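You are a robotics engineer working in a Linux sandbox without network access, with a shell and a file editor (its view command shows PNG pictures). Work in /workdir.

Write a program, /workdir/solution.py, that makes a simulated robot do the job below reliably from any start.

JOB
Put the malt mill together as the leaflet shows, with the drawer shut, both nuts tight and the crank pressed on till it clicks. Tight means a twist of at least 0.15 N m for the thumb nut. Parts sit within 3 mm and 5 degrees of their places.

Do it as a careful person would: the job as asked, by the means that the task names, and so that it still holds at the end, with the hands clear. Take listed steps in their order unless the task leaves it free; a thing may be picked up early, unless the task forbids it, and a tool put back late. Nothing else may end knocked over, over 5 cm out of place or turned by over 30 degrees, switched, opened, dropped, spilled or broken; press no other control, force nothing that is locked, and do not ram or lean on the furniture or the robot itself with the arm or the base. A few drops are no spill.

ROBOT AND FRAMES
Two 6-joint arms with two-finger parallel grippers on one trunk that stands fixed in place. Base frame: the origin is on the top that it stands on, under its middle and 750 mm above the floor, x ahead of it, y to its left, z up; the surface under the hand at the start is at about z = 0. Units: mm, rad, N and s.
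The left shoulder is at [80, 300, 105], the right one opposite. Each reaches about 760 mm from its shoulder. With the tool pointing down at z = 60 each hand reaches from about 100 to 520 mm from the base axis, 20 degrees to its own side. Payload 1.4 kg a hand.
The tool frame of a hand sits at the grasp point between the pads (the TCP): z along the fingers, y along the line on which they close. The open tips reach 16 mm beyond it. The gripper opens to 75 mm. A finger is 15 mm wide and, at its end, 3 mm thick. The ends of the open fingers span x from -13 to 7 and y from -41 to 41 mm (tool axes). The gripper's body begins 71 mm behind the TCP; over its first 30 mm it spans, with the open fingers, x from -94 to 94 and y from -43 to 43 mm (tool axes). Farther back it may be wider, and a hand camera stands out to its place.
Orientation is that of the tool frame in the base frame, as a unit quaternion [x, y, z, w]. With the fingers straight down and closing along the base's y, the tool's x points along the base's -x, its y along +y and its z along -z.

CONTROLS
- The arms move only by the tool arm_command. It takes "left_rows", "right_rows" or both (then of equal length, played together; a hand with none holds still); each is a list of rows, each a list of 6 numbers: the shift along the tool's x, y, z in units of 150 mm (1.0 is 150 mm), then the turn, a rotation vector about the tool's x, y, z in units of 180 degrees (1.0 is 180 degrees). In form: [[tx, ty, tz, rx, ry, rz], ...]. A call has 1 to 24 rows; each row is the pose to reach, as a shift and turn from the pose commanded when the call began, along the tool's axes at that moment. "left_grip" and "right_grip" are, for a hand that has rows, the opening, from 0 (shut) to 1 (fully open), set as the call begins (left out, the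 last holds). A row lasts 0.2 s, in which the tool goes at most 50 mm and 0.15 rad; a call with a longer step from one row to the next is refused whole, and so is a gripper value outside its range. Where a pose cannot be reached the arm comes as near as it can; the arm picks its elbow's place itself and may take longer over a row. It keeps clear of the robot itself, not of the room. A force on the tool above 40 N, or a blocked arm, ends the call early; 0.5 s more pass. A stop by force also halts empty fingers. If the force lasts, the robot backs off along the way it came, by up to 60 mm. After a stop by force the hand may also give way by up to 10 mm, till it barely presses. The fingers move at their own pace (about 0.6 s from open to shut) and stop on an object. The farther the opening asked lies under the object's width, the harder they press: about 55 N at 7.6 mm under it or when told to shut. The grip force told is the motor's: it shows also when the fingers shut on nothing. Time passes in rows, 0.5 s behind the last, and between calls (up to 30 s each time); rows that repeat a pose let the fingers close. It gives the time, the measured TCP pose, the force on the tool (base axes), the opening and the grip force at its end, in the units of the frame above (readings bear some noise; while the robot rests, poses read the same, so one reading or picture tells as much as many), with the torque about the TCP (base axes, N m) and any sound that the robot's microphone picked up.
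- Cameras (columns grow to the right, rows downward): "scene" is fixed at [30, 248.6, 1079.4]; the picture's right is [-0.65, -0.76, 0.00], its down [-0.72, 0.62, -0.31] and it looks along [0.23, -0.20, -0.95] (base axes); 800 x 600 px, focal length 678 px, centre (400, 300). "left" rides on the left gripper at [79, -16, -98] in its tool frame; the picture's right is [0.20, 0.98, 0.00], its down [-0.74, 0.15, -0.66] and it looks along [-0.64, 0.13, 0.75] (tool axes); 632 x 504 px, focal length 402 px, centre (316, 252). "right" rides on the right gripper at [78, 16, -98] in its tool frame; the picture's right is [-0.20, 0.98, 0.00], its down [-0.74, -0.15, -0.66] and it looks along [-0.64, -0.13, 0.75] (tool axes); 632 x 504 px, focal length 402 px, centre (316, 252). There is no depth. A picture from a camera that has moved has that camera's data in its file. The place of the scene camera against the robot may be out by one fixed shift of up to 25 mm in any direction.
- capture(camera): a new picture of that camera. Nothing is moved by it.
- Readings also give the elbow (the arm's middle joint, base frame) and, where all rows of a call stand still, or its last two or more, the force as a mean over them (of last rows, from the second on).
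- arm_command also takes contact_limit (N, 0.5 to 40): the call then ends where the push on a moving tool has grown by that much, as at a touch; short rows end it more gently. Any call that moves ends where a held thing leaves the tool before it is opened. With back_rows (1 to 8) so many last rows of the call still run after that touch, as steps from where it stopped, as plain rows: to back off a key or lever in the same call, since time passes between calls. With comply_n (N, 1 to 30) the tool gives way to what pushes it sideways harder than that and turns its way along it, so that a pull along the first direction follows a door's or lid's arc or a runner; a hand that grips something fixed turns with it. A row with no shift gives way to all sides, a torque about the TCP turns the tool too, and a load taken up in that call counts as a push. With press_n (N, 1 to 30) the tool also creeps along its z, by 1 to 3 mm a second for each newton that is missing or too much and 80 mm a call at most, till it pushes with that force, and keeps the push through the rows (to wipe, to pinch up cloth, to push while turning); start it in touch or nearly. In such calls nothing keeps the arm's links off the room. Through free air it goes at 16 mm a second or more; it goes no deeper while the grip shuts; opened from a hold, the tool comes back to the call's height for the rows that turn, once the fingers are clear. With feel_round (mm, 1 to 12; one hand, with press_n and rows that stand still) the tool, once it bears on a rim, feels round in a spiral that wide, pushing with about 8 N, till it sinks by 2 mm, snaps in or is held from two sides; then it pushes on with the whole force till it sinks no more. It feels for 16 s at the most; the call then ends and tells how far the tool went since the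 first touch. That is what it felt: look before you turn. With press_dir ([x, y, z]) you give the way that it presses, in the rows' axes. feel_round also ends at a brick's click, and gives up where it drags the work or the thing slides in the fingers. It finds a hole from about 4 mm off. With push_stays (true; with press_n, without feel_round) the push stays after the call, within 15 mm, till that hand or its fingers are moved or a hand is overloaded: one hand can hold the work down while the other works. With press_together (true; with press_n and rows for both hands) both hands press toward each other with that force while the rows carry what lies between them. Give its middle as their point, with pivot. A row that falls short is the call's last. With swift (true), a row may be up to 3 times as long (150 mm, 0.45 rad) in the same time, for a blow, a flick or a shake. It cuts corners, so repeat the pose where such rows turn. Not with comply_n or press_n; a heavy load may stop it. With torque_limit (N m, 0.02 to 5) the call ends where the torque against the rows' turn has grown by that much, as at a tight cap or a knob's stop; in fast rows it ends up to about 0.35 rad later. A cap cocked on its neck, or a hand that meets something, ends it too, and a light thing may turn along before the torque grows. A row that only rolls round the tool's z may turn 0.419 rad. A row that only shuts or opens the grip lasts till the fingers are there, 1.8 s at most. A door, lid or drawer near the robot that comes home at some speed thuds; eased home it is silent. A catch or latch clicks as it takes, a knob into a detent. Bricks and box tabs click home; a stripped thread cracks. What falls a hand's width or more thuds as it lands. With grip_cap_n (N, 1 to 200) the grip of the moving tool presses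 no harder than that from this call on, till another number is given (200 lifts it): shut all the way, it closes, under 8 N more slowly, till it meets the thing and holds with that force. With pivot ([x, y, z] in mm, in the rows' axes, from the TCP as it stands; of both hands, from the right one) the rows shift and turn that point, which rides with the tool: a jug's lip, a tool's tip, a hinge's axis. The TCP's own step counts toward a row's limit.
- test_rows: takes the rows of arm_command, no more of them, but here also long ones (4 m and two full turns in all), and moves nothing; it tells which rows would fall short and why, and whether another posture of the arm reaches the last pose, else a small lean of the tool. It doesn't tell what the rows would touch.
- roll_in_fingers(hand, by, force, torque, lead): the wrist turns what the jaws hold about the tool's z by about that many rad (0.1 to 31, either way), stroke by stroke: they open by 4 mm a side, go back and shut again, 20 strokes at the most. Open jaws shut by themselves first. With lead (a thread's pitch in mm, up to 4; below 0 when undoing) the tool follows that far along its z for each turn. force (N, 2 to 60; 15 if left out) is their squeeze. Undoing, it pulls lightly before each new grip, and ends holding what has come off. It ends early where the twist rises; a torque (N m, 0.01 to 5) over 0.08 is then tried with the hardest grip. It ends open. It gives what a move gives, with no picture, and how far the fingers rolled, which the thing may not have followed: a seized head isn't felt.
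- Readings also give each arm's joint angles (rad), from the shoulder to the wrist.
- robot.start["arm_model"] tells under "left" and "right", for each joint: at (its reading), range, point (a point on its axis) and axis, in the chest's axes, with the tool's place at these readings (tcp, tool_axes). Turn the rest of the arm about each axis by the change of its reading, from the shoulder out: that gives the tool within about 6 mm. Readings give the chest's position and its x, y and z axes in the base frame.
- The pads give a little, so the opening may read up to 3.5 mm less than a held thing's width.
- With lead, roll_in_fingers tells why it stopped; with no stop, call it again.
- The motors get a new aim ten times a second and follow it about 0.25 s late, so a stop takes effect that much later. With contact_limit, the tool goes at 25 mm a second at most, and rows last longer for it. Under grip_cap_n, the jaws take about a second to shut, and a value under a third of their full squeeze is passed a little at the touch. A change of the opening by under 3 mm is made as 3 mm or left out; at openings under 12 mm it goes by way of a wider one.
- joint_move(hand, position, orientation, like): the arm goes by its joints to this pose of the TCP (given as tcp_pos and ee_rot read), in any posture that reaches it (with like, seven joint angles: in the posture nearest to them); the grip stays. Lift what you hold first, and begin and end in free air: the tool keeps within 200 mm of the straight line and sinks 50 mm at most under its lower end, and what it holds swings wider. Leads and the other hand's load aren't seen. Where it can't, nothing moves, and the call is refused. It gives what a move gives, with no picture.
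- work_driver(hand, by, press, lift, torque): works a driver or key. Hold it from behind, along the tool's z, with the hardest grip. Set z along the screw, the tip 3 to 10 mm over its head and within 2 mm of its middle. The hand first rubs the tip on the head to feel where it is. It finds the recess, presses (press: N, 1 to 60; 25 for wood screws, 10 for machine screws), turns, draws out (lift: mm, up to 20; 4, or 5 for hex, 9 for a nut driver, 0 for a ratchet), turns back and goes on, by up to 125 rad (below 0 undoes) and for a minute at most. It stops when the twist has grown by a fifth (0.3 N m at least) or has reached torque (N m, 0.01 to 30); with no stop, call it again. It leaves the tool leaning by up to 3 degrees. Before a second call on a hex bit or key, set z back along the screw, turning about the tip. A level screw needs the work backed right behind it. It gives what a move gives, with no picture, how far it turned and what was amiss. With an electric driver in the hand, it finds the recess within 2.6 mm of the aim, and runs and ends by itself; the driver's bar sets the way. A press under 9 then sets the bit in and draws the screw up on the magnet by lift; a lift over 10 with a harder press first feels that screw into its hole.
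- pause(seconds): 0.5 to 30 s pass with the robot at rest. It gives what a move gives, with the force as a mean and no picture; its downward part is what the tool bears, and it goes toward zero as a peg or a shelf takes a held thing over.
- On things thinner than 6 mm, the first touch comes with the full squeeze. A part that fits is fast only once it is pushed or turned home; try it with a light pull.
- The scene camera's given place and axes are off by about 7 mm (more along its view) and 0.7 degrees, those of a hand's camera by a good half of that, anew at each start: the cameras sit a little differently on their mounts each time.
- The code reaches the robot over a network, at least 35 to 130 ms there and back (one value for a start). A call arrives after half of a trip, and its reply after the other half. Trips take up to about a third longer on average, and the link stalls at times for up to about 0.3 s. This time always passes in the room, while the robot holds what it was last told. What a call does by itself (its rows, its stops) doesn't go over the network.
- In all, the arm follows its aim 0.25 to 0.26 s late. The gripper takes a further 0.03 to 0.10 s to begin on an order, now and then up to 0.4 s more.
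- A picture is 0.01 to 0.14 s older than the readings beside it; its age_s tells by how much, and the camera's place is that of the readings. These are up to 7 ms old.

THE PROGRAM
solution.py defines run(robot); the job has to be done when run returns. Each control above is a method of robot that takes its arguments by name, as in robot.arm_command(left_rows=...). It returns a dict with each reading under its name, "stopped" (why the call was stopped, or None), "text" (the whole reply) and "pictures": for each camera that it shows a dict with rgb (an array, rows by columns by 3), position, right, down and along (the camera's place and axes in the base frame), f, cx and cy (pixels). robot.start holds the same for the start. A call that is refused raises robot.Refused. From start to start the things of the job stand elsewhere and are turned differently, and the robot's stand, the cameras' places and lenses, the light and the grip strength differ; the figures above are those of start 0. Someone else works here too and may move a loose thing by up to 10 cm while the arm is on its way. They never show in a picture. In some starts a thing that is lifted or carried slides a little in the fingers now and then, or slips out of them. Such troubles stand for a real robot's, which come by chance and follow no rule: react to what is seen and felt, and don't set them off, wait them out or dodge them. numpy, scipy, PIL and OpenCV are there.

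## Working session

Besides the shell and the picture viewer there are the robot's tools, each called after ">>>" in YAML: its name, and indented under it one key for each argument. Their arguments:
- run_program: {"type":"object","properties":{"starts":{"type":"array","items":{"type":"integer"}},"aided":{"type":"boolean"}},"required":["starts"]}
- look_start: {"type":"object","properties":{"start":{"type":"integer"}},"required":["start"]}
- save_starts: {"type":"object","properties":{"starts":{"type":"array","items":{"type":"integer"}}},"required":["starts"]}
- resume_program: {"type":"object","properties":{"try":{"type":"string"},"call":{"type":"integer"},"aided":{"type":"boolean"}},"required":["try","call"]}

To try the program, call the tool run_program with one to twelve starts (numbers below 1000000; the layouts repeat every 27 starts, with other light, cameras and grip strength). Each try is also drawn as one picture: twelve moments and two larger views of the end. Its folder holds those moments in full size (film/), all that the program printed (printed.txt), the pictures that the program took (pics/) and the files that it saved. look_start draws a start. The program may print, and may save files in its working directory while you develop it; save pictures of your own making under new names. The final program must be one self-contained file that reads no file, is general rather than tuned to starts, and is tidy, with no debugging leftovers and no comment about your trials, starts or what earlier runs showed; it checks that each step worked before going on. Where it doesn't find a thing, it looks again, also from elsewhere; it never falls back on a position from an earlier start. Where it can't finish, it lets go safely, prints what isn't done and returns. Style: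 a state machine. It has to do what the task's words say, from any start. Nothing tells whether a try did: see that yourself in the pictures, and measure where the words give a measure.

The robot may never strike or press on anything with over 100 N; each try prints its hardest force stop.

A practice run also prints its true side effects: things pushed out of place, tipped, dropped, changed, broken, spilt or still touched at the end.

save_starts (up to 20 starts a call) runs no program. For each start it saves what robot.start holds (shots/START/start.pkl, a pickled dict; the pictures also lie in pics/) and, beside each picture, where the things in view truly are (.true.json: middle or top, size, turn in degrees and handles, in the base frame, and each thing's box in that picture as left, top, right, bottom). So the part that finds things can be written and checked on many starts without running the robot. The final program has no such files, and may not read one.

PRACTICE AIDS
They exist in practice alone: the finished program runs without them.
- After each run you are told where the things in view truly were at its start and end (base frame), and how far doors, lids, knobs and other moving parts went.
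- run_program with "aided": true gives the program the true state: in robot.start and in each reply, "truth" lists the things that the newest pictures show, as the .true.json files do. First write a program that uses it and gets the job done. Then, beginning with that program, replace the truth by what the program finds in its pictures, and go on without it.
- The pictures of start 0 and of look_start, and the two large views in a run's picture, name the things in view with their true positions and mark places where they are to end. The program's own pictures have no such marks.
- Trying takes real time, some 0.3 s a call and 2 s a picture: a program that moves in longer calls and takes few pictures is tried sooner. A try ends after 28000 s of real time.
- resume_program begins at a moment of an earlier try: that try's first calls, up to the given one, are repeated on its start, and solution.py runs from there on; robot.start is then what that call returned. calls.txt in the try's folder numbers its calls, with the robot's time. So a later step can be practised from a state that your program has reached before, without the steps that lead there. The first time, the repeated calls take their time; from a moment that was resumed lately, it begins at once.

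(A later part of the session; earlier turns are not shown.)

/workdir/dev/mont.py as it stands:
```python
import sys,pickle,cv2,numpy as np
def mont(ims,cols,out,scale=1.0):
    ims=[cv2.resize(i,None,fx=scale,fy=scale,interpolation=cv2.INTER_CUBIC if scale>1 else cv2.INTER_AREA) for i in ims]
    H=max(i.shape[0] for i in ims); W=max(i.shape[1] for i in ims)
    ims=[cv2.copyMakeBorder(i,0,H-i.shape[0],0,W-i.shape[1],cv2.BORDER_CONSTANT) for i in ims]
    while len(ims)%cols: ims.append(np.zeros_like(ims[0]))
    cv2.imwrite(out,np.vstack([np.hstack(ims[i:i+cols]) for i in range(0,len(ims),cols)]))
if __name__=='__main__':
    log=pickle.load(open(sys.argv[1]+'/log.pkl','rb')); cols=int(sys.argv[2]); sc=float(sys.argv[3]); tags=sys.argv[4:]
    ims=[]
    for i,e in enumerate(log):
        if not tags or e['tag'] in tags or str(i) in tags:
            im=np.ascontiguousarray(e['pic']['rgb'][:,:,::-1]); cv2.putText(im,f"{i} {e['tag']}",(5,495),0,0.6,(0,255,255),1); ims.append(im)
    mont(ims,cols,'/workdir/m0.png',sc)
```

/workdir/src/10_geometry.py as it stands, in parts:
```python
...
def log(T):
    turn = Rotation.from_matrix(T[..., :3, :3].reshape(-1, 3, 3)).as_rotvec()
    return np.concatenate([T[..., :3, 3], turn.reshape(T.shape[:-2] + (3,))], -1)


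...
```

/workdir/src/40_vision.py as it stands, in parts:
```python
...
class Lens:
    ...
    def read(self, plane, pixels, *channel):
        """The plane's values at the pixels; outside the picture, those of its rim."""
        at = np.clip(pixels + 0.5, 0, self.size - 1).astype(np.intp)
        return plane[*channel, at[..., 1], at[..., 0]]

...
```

>>> run_program:
  starts: [54,56,61,64,66,67,69,73,74,76]
  aided: true

```text
start 54: the program ran to its end; ended at 100 s after 57 calls; force stops 0; side effects: none; picture: runs/010_start54/film.png
truly, at the start (base frame, mm): malt mill frame middle [344.0, 25.0, 77.0], turned 21.0 degrees; short roller middle [265.0, -267.0, 30.0], turned -90.0 degrees; drive roller middle [288.0, -332.0, 30.0], turned -90.0 degrees; bearing cap middle [440.0, -200.0, 28.0], turned -90.0 degrees; bearing cap middle [440.0, -255.0, 28.0], turned -90.0 degrees; mill hopper middle [404.0, 217.0, 80.0], turned -94.0 degrees; hopper lid middle [450.0, 407.0, 36.0], turned -103.0 degrees; grist drawer middle [244.0, 274.0, 36.0], turned -94.0 degrees; thumb nut middle [395.0, -145.0, 9.0], turned 5.0 degrees; thumb nut middle [333.0, -191.0, 16.0], turned -26.0 degrees; mill crank middle [442.0, -344.0, 19.0], turned 0.0 degrees; roller board middle [350.0, -275.0, 20.0], turned -90.0 degrees; hopper board middle [329.0, 298.0, 9.0], turned -94.0 degrees; malt mill leaflet middle [639.0, 73.0, 133.0], turned -94.0 degrees
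truly, at the end (base frame, mm): malt mill frame middle [344.0, 25.0, 77.0], turned 21.0 degrees; short roller middle [265.0, -267.0, 30.0], turned -90.0 degrees; drive roller middle [288.0, -332.0, 30.0], turned -90.0 degrees; bearing cap middle [440.0, -200.0, 28.0], turned -90.0 degrees; bearing cap middle [440.0, -255.0, 28.0], turned -90.0 degrees; mill hopper middle [404.0, 217.0, 80.0], turned -94.0 degrees; hopper lid middle [450.0, 407.0, 36.0], turned -103.0 degrees; grist drawer middle [244.0, 274.0, 36.0], turned -94.0 degrees; thumb nut middle [395.0, -145.0, 9.0], turned 5.0 degrees; thumb nut middle [333.0, -191.0, 16.0], turned -26.0 degrees; mill crank middle [442.0, -344.0, 19.0], turned 0.0 degrees; hopper board middle [329.0, 298.0, 9.0], turned -94.0 degrees; roller board middle [350.0, -275.0, 20.0], turned -90.0 degrees
real 80

start 56: the program ran to its end; ended at 115 s after 60 calls; force stops 0; side effects: none; picture: runs/010_start56/film.png
truly, at the start (base frame, mm): malt mill frame middle [298.0, -11.0, 77.0], turned -150.0 degrees; short roller middle [265.0, -267.0, 30.0], turned -90.0 degrees; drive roller middle [288.0, -332.0, 30.0], turned -90.0 degrees; bearing cap middle [432.0, -146.0, 18.0], turned -90.0 degrees; bearing cap middle [440.0, -255.0, 28.0], turned -90.0 degrees; mill hopper middle [435.0, 196.0, 80.0], turned 108.0 degrees; hopper lid middle [440.0, 433.0, 34.0], turned -173.0 degrees; grist drawer middle [273.0, 261.0, 36.0], turned -86.0 degrees; thumb nut middle [223.0, -213.0, 16.0], turned -22.0 degrees; thumb nut middle [329.0, -192.0, 16.0], turned 4.0 degrees; mill crank middle [442.0, -344.0, 19.0], turned 0.0 degrees; hopper board middle [354.0, 297.0, 9.0], turned -86.0 degrees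; roller board middle [350.0, -275.0, 20.0], turned -90.0 degrees; malt mill leaflet middle [651.0, 25.0, 133.0], turned -90.0 degrees
truly, at the end (base frame, mm): malt mill frame middle [298.0, -11.0, 77.0], turned -150.0 degrees; short roller middle [265.0, -267.0, 30.0], turned -90.0 degrees; drive roller middle [288.0, -332.0, 30.0], turned -90.0 degrees; bearing cap middle [432.0, -146.0, 18.0], turned -90.0 degrees; bearing cap middle [440.0, -255.0, 28.0], turned -90.0 degrees; mill hopper middle [435.0, 196.0, 80.0], turned 108.0 degrees; hopper lid middle [440.0, 433.0, 34.0], turned -173.0 degrees; grist drawer middle [273.0, 261.0, 36.0], turned -86.0 degrees; thumb nut middle [223.0, -213.0, 16.0], turned -22.0 degrees; thumb nut middle [329.0, -192.0, 16.0], turned 4.0 degrees; mill crank middle [442.0, -344.0, 19.0], turned 0.0 degrees; hopper board middle [354.0, 297.0, 9.0], turned -86.0 degrees; roller board middle [350.0, -275.0, 20.0], turned -90.0 degrees
real 89

start 61: the program ran to its end; ended at 103 s after 57 calls; force stops 0; side effects: none; picture: runs/010_start61/film.png
truly, at the start (base frame, mm): malt mill frame middle [290.0, -48.0, 77.0], turned -154.0 degrees; short roller middle [206.0, -319.0, 30.0], turned -90.0 degrees; drive roller middle [229.0, -384.0, 30.0], turned -90.0 degrees; bearing cap middle [352.0, -283.0, 24.0], turned 169.0 degrees; bearing cap middle [387.0, -197.0, 16.0], turned 96.0 degrees; mill hopper middle [357.0, 123.0, 80.0], turned -1.0 degrees; hopper lid middle [440.0, 363.0, 29.0], turned -33.0 degrees; grist drawer middle [202.0, 198.0, 36.0], turned -93.0 degrees; thumb nut middle [164.0, -436.0, 16.0], turned 93.0 degrees; thumb nut middle [266.0, -275.0, 16.0], turned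 96.0 degrees; mill crank middle [382.0, -395.0, 19.0], turned 0.0 degrees; roller board middle [291.0, -326.0, 20.0], turned -90.0 degrees; hopper board middle [286.0, 223.0, 9.0], turned -93.0 degrees; malt mill leaflet middle [574.0, -37.0, 133.0], turned -92.0 degrees
truly, at the end (base frame, mm): malt mill frame middle [290.0, -48.0, 77.0], turned -154.0 degrees; short roller middle [206.0, -319.0, 30.0], turned -90.0 degrees; drive roller middle [229.0, -384.0, 30.0], turned -90.0 degrees; bearing cap middle [352.0, -283.0, 24.0], turned 169.0 degrees; bearing cap middle [387.0, -197.0, 16.0], turned 96.0 degrees; mill hopper middle [357.0, 123.0, 80.0], turned -1.0 degrees; hopper lid middle [440.0, 363.0, 29.0], turned -33.0 degrees; grist drawer middle [202.0, 198.0, 36.0], turned -93.0 degrees; thumb nut middle [164.0, -436.0, 16.0], turned 93.0 degrees; thumb nut middle [266.0, -275.0, 16.0], turned 96.0 degrees; mill crank middle [382.0, -395.0, 19.0], turned 0.0 degrees; roller board middle [291.0, -326.0, 20.0], turned -90.0 degrees; hopper board middle [286.0, 223.0, 9.0], turned -93.0 degrees
real 86

start 64: the program ran to its end; ended at 112 s after 59 calls; force stops 0; side effects: none; picture: runs/010_start64/film.png
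truly, at the start (base frame, mm): malt mill frame middle [335.0, -73.0, 77.0], turned 5.0 degrees; short roller middle [211.0, -315.0, 30.0], turned -91.0 degrees; drive roller middle [233.0, -381.0, 30.0], turned -91.0 degrees; bearing cap middle [388.0, -252.0, 28.0], turned -91.0 degrees; bearing cap middle [387.0, -307.0, 28.0], turned -91.0 degrees; mill hopper middle [391.0, 103.0, 78.0], turned -83.0 degrees; hopper lid middle [451.0, 383.0, 30.0], turned -162.0 degrees; grist drawer middle [205.0, 165.0, 36.0], turned -107.0 degrees; thumb nut middle [155.0, -221.0, 16.0], turned -91.0 degrees; thumb nut middle [272.0, -271.0, 16.0], turned -137.0 degrees; mill crank middle [386.0, -396.0, 19.0], turned -1.0 degrees; hopper board middle [299.0, 261.0, 9.0], turned -85.0 degrees; roller board middle [296.0, -325.0, 20.0], turned -91.0 degrees; malt mill leaflet middle [589.0, -82.0, 133.0], turned -86.0 degrees
truly, at the end (base frame, mm): malt mill frame middle [335.0, -73.0, 77.0], turned 5.0 degrees; short roller middle [211.0, -315.0, 30.0], turned -91.0 degrees; drive roller middle [233.0, -381.0, 30.0], turned -91.0 degrees; bearing cap middle [388.0, -252.0, 28.0], turned -91.0 degrees; bearing cap middle [387.0, -307.0, 28.0], turned -91.0 degrees; mill hopper middle [391.0, 103.0, 78.0], turned -83.0 degrees; hopper lid middle [451.0, 383.0, 30.0], turned -162.0 degrees; grist drawer middle [205.0, 165.0, 36.0], turned -107.0 degrees; thumb nut middle [155.0, -221.0, 16.0], turned -91.0 degrees; thumb nut middle [272.0, -271.0, 16.0], turned -137.0 degrees; mill crank middle [386.0, -396.0, 19.0], turned -1.0 degrees; hopper board middle [299.0, 261.0, 9.0], turned -85.0 degrees; roller board middle [296.0, -325.0, 20.0], turned -91.0 degrees
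real 91

start 66: the program ran to its end; ended at 107 s after 58 calls; force stops 0; side effects: none; picture: runs/010_start66/film.png
truly, at the start (base frame, mm): malt mill frame middle [268.0, -46.0, 77.0], turned -153.0 degrees; short roller middle [216.0, -313.0, 30.0], turned -91.0 degrees; drive roller middle [239.0, -379.0, 30.0], turned -91.0 degrees; bearing cap middle [396.0, -215.0, 24.0], turned 46.0 degrees; bearing cap middle [221.0, -505.0, 16.0], turned -107.0 degrees; mill hopper middle [359.0, 151.0, 80.0], turned -95.0 degrees; hopper lid middle [374.0, 305.0, 36.0], turned -95.0 degrees; grist drawer middle [201.0, 212.0, 36.0], turned -95.0 degrees; thumb nut middle [142.0, -230.0, 9.0], turned 4.0 degrees; thumb nut middle [288.0, -219.0, 16.0], turned -34.0 degrees; mill crank middle [392.0, -392.0, 19.0], turned -1.0 degrees; roller board middle [301.0, -322.0, 20.0], turned -91.0 degrees; hopper board middle [287.0, 233.0, 9.0], turned -95.0 degrees; malt mill leaflet middle [587.0, -73.0, 133.0], turned -93.0 degrees
truly, at the end (base frame, mm): malt mill frame middle [268.0, -46.0, 77.0], turned -153.0 degrees; short roller middle [216.0, -313.0, 30.0], turned -91.0 degrees; drive roller middle [239.0, -379.0, 30.0], turned -91.0 degrees; bearing cap middle [396.0, -215.0, 24.0], turned 46.0 degrees; bearing cap middle [221.0, -505.0, 16.0], turned -107.0 degrees; mill hopper middle [359.0, 151.0, 80.0], turned -95.0 degrees; hopper lid middle [374.0, 305.0, 36.0], turned -95.0 degrees; grist drawer middle [201.0, 212.0, 36.0], turned -95.0 degrees; thumb nut middle [142.0, -230.0, 9.0], turned 4.0 degrees; thumb nut middle [288.0, -219.0, 16.0], turned -34.0 degrees; mill crank middle [392.0, -392.0, 19.0], turned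 -1.0 degrees; roller board middle [301.0, -322.0, 20.0], turned -91.0 degrees; hopper board middle [287.0, 233.0, 9.0], turned -95.0 degrees
real 86

start 67: the program ran to its end; ended at 112 s after 58 calls; force stops 0; side effects: none; picture: runs/010_start67/film.png
truly, at the start (base frame, mm): malt mill frame middle [284.0, 56.0, 77.0], turned -55.0 degrees; short roller middle [265.0, -217.0, 30.0], turned -90.0 degrees; drive roller middle [288.0, -282.0, 30.0], turned -90.0 degrees; bearing cap middle [440.0, -150.0, 28.0], turned -90.0 degrees; bearing cap middle [366.0, -96.0, 16.0], turned -96.0 degrees; mill hopper middle [430.0, 265.0, 80.0], turned -90.0 degrees; hopper lid middle [467.0, 505.0, 28.0], turned 3.0 degrees; grist drawer middle [252.0, 367.0, 36.0], turned 63.0 degrees; thumb nut middle [339.0, -150.0, 16.0], turned 44.0 degrees; mill crank middle [442.0, -294.0, 19.0], turned 0.0 degrees; hopper board middle [350.0, 340.0, 9.0], turned -90.0 degrees; roller board middle [350.0, -225.0, 20.0], turned -90.0 degrees; malt mill leaflet middle [635.0, 163.0, 133.0], turned -90.0 degrees
truly, at the end (base frame, mm): malt mill frame middle [284.0, 56.0, 77.0], turned -55.0 degrees; short roller middle [265.0, -217.0, 30.0], turned -90.0 degrees; drive roller middle [288.0, -282.0, 30.0], turned -90.0 degrees; bearing cap middle [366.0, -96.0, 16.0], turned -96.0 degrees; mill hopper middle [430.0, 265.0, 80.0], turned -90.0 degrees; hopper lid middle [467.0, 505.0, 28.0], turned 3.0 degrees; grist drawer middle [252.0, 367.0, 36.0], turned 63.0 degrees; mill crank middle [442.0, -294.0, 19.0], turned 0.0 degrees; hopper board middle [350.0, 340.0, 9.0], turned -90.0 degrees; roller board middle [350.0, -225.0, 20.0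], turned -90.0 degrees
real 93

start 69: the program ran to its end; ended at 101 s after 58 calls; force stops 0; side effects: none; picture: runs/010_start69/film.png
truly, at the start (base frame, mm): malt mill frame middle [319.0, 104.0, 77.0], turned -29.0 degrees; short roller middle [265.0, -167.0, 30.0], turned -90.0 degrees; drive roller middle [288.0, -232.0, 30.0], turned -90.0 degrees; bearing cap middle [396.0, -120.0, 25.0], turned -72.0 degrees; mill hopper middle [405.0, 304.0, 80.0], turned -90.0 degrees; hopper lid middle [426.0, 535.0, 29.0], turned -95.0 degrees; grist drawer middle [242.0, 349.0, 36.0], turned -90.0 degrees; thumb nut middle [234.0, -46.0, 9.0], turned -10.0 degrees; mill crank middle [442.0, -244.0, 19.0], turned 0.0 degrees; hopper board middle [325.0, 379.0, 9.0], turned -90.0 degrees; roller board middle [350.0, -175.0, 20.0], turned -90.0 degrees; malt mill leaflet middle [645.0, 149.0, 133.0], turned -87.0 degrees
truly, at the end (base frame, mm): malt mill frame middle [319.0, 104.0, 77.0], turned -29.0 degrees; short roller middle [265.0, -167.0, 30.0], turned -90.0 degrees; drive roller middle [288.0, -232.0, 30.0], turned -90.0 degrees; bearing cap middle [430.0, -22.0, 11.0], turned 60.0 degrees; bearing cap middle [396.0, -120.0, 25.0], turned -72.0 degrees; mill hopper middle [405.0, 304.0, 80.0], turned -90.0 degrees; hopper lid middle [426.0, 535.0, 29.0], turned -95.0 degrees; grist drawer middle [242.0, 349.0, 36.0], turned -90.0 degrees; thumb nut middle [234.0, -46.0, 9.0], turned -10.0 degrees; thumb nut middle [277.0, -69.0, 16.0], turned -177.0 degrees; mill crank middle [442.0, -244.0, 19.0], turned 0.0 degrees; hopper board middle [325.0, 379.0, 9.0], turned -90.0 degrees; roller board middle [350.0, -175.0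, 20.0], turned -90.0 degrees
real 85

start 73: the program ran to its end; ended at 116 s after 59 calls; force stops 0; side effects: none; picture: runs/010_start73/film.png
truly, at the start (base frame, mm): malt mill frame middle [361.0, -4.0, 77.0], turned -93.0 degrees; short roller middle [265.0, -267.0, 30.0], turned -90.0 degrees; drive roller middle [288.0, -332.0, 30.0], turned -90.0 degrees; bearing cap middle [424.0, -236.0, 28.0], turned 179.0 degrees; bearing cap middle [243.0, -392.0, 19.0], turned -90.0 degrees; mill hopper middle [447.0, 223.0, 80.0], turned -89.0 degrees; hopper lid middle [482.0, 457.0, 29.0], turned -83.0 degrees; grist drawer middle [289.0, 289.0, 36.0], turned 179.0 degrees; thumb nut middle [231.0, -139.0, 10.0], turned 5.0 degrees; thumb nut middle [308.0, -220.0, 16.0], turned 179.0 degrees; mill crank middle [442.0, -344.0, 19.0], turned 0.0 degrees; roller board middle [350.0, -275.0, 20.0], turned -90.0 degrees; hopper board middle [365.0, 297.0, 9.0], turned -89.0 degrees; malt mill leaflet middle [648.0, -13.0, 133.0], turned -89.0 degrees
truly, at the end (base frame, mm): malt mill frame middle [361.0, -4.0, 77.0], turned -93.0 degrees; short roller middle [265.0, -267.0, 30.0], turned -90.0 degrees; drive roller middle [288.0, -332.0, 30.0], turned -90.0 degrees; bearing cap middle [424.0, -236.0, 28.0], turned 179.0 degrees; bearing cap middle [243.0, -392.0, 19.0], turned -90.0 degrees; mill hopper middle [447.0, 223.0, 80.0], turned -89.0 degrees; hopper lid middle [482.0, 457.0, 29.0], turned -83.0 degrees; grist drawer middle [289.0, 289.0, 36.0], turned 179.0 degrees; thumb nut middle [231.0, -139.0, 10.0], turned 5.0 degrees; thumb nut middle [308.0, -220.0, 16.0], turned 179.0 degrees; mill crank middle [442.0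, -344.0, 19.0], turned 0.0 degrees; hopper board middle [365.0, 297.0, 9.0], turned -89.0 degrees; roller board middle [350.0, -275.0, 20.0], turned -90.0 degrees
real 88

start 74: the program ran to its end; ended at 110 s after 59 calls; force stops 0; side effects: none; picture: runs/010_start74/film.png
truly, at the start (base frame, mm): malt mill frame middle [297.0, -18.0, 77.0], turned -130.0 degrees; short roller middle [214.0, -268.0, 30.0], turned -91.0 degrees; drive roller middle [236.0, -333.0, 30.0], turned -91.0 degrees; bearing cap middle [431.0, -167.0, 20.0], turned -1.0 degrees; bearing cap middle [389.0, -258.0, 28.0], turned -91.0 degrees; mill hopper middle [382.0, 223.0, 80.0], turned -86.0 degrees; hopper lid middle [365.0, 400.0, 36.0], turned 88.0 degrees; grist drawer middle [214.0, 194.0, 36.0], turned 15.0 degrees; thumb nut middle [176.0, -141.0, 10.0], turned 4.0 degrees; thumb nut middle [304.0, -179.0, 16.0], turned 53.0 degrees; mill crank middle [389.0, -347.0, 19.0], turned -1.0 degrees; hopper board middle [297.0, 292.0, 9.0], turned -86.0 degrees; roller board middle [299.0, -277.0, 20.0], turned -91.0 degrees; malt mill leaflet middle [588.0, 45.0, 133.0], turned -90.0 degrees
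truly, at the end (base frame, mm): malt mill frame middle [297.0, -18.0, 77.0], turned -130.0 degrees; short roller middle [214.0, -268.0, 30.0], turned -91.0 degrees; drive roller middle [236.0, -333.0, 30.0], turned -91.0 degrees; bearing cap middle [431.0, -167.0, 20.0], turned -1.0 degrees; bearing cap middle [389.0, -258.0, 28.0], turned -91.0 degrees; mill hopper middle [382.0, 223.0, 80.0], turned -86.0 degrees; hopper lid middle [365.0, 400.0, 36.0], turned 88.0 degrees; grist drawer middle [214.0, 194.0, 36.0], turned 15.0 degrees; thumb nut middle [176.0, -141.0, 10.0], turned 4.0 degrees; thumb nut middle [304.0, -179.0, 16.0], turned 53.0 degrees; mill crank middle [389.0, -347.0, 19.0], turned -1.0 degrees; hopper board middle [297.0, 292.0, 9.0], turned -86.0 degrees; roller board middle [299.0, -277.0, 20.0], turned -91.0 degrees
real 92

start 76: the program ran to its end; ended at 108 s after 58 calls; force stops 0; side effects: none; picture: runs/010_start76/film.png
truly, at the start (base frame, mm): malt mill frame middle [383.0, 87.0, 77.0], turned -42.0 degrees; short roller middle [257.0, -177.0, 30.0], turned -90.0 degrees; drive roller middle [279.0, -242.0, 30.0], turned -90.0 degrees; bearing cap middle [422.0, -75.0, 25.0], turned 45.0 degrees; bearing cap middle [432.0, -165.0, 28.0], turned -90.0 degrees; mill hopper middle [438.0, 289.0, 80.0], turned 18.0 degrees; hopper lid middle [454.0, 503.0, 36.0], turned 25.0 degrees; grist drawer middle [254.0, 418.0, 36.0], turned -101.0 degrees; thumb nut middle [238.0, -43.0, 10.0], turned 176.0 degrees; thumb nut middle [339.0, -111.0, 16.0], turned -62.0 degrees; mill crank middle [433.0, -254.0, 19.0], turned 0.0 degrees; hopper board middle [344.0, 389.0, 9.0], turned -90.0 degrees;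 roller board middle [342.0, -184.0, 20.0], turned -90.0 degrees; malt mill leaflet middle [658.0, 116.0, 133.0], turned -90.0 degrees
truly, at the end (base frame, mm): malt mill frame middle [383.0, 87.0, 77.0], turned -42.0 degrees; short roller middle [257.0, -177.0, 30.0], turned -90.0 degrees; drive roller middle [279.0, -242.0, 30.0], turned -90.0 degrees; bearing cap middle [422.0, -75.0, 25.0], turned 45.0 degrees; bearing cap middle [432.0, -165.0, 28.0], turned -90.0 degrees; mill hopper middle [438.0, 289.0, 80.0], turned 18.0 degrees; hopper lid middle [454.0, 503.0, 36.0], turned 25.0 degrees; grist drawer middle [254.0, 418.0, 36.0], turned -101.0 degrees; thumb nut middle [238.0, -43.0, 10.0], turned 176.0 degrees; thumb nut middle [339.0, -111.0, 16.0], turned -62.0 degrees; mill crank middle [433.0, -254.0, 19.0], turned 0.0 degrees; hopper board middle [344.0, 389.0, 9.0], turned -90.0 degrees; roller board middle [342.0, -184.0, 20.0], turned -90.0 degrees
real 88
```

```bash
cd /workdir/dev; cat > ds.py <<'EOF'
import sys,pickle,glob,json,time,numpy as np,cv2
from mont import mont
np.set_printoptions(precision=2,suppress=True,linewidth=170)
def load(run):
    D=pickle.load(open(f'/workdir/runs/{run}/log.pkl','rb'))
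    rd=lambda n,c:cv2.imread(f'/workdir/runs/{run}/pics/{n:03d}_{c}.png')[:,:,::-1].copy()
    for c in D['start']['pictures']: D['start']['pictures'][c]['rgb']=rd(0,c)
    for e in D['log']: e['pic']['rgb']=rd(e['call'],e['hand'])
    return D
RUNS=[f'010_start{n}' for n in (54,56,61,64,66,67,69,73,74,76)]
if __name__=='__main__':
    ims=[]
    for r in RUNS:
        D=load(r); ims+=[D['log'][i]['pic']['rgb'][:330,:,::-1] for i in (5,17)]
    mont(ims,4,'../m0.png',.6)
EOF
python3 ds.py
```

```text
[ WARN:0@0.043] global loadsave.cpp:275 findDecoder imread_('/workdir/runs/010_start54/pics/006_left.png'): can't open/read file: check file path/integrity
Traceback (most recent call last):
  File "/workdir/dev/ds.py", line 14, in <module>
    D=load(r); ims+=[D['log'][i]['pic']['rgb'][:330,:,::-1] for i in (5,17)]
  File "/workdir/dev/ds.py", line 8, in load
    for e in D['log']: e['pic']['rgb']=rd(e['call'],e['hand'])
                                       ~~^^^^^^^^^^^^^^^^^^^^^
  File "/workdir/dev/ds.py", line 6, in <lambda>
    rd=lambda n,c:cv2.imread(f'/workdir/runs/{run}/pics/{n:03d}_{c}.png')[:,:,::-1].copy()
                  ~~~~~~~~~~~~~~~~~~~~~~~~~~~~~~~~~~~~~~~~~~~~~~~~~~~~~~~^^^^^^^^^^
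TypeError: 'NoneType' object is not subscriptable
```

View /workdir/m0.png

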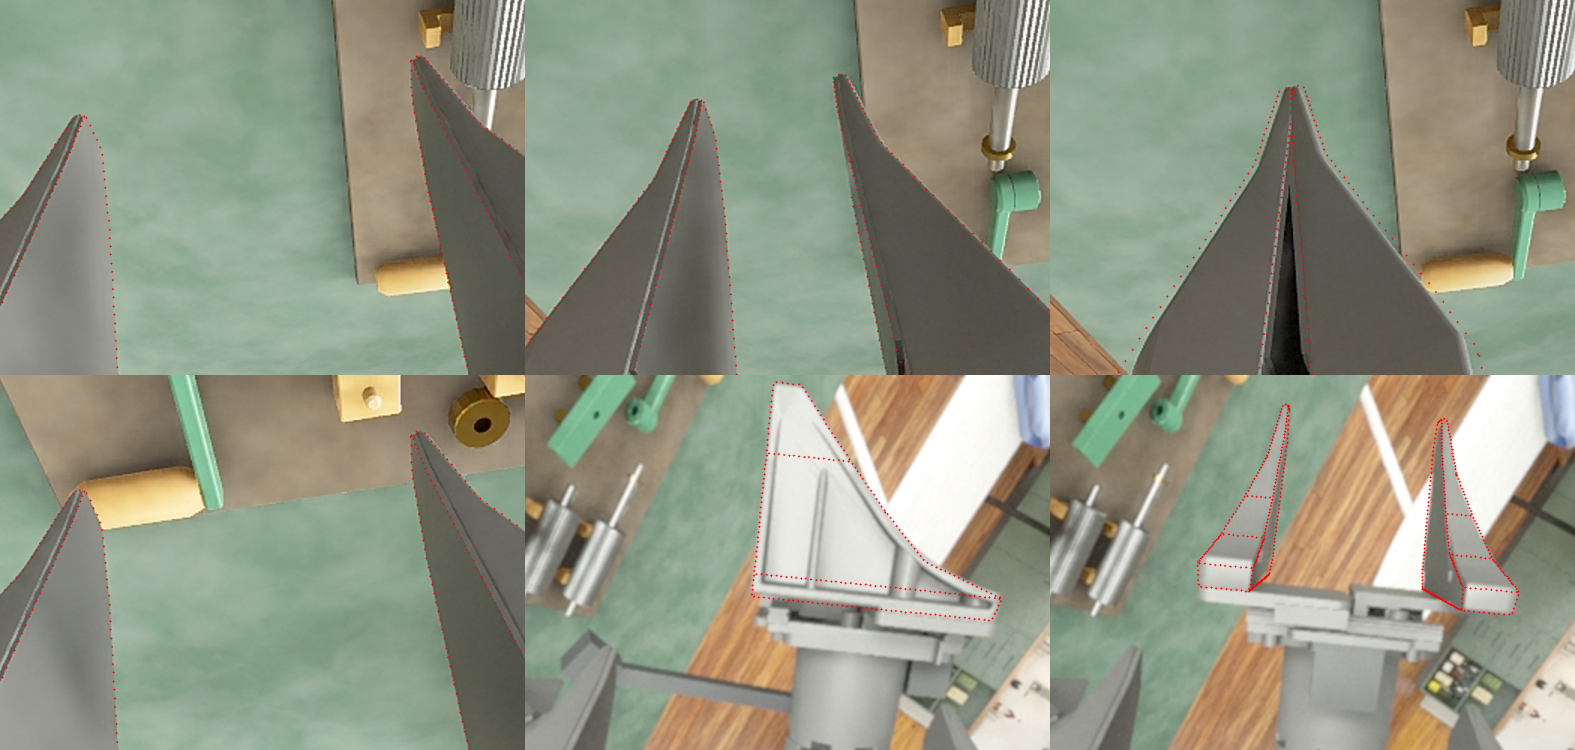

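```bash
cd /workdir; ls runs/010_start54/pics | grep png | tr '\n' ' '; head -8 runs/010_start54/calls.txt; python3 -c "
import pickle; D=pickle.load(open('runs/010_start54/log.pkl','rb')); print([e['call'] for e in D['log']])"
```

```text
000_left.png 000_right.png 000_scene.png 007_left.png 010_left.png 012_left.png 015_left.png 017_left.png 021_left.png 024_left.png 026_left.png 028_left.png 031_left.png 033_left.png 035_left.png 039_right.png 042_right.png 044_right.png 046_right.png 049_right.png 052_right.png 054_right.png 057_right.png 059_right.png 062_right.png 066_right.png 069_right.png 1 2.0 s arm_command
2 4.0 s arm_command
3 6.0 s arm_command
4 8.0 s arm_command
5 10.8 s arm_command
6 10.8 s capture
7 15.3 s arm_command
8 15.3 s capture
[6, 8, 10, 12, 14, 17, 19, 21, 23, 25, 27, 29, 32, 34, 36, 38, 40, 42, 44, 46, 48, 50, 53, 55]
```

```bash
cd /workdir/dev; python3 - <<'EOF'
s=open('ds.py').read()
s=s.replace("""    for e in D['log']: e['pic']['rgb']=rd(e['call'],e['hand'])""","""    ns=sorted(int(f.split('/')[-1].split('_')[0]) for f in glob.glob(f'/workdir/runs/{run}/pics/*.png')); ns=[n for n in ns if n][-len(D['log']):]
    for e,n in zip(D['log'],ns): e['pic']['rgb']=rd(n,e['hand'])""")
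open('ds.py','w').write(s)
EOF
python3 ds.py
```

```text
(no output)
```

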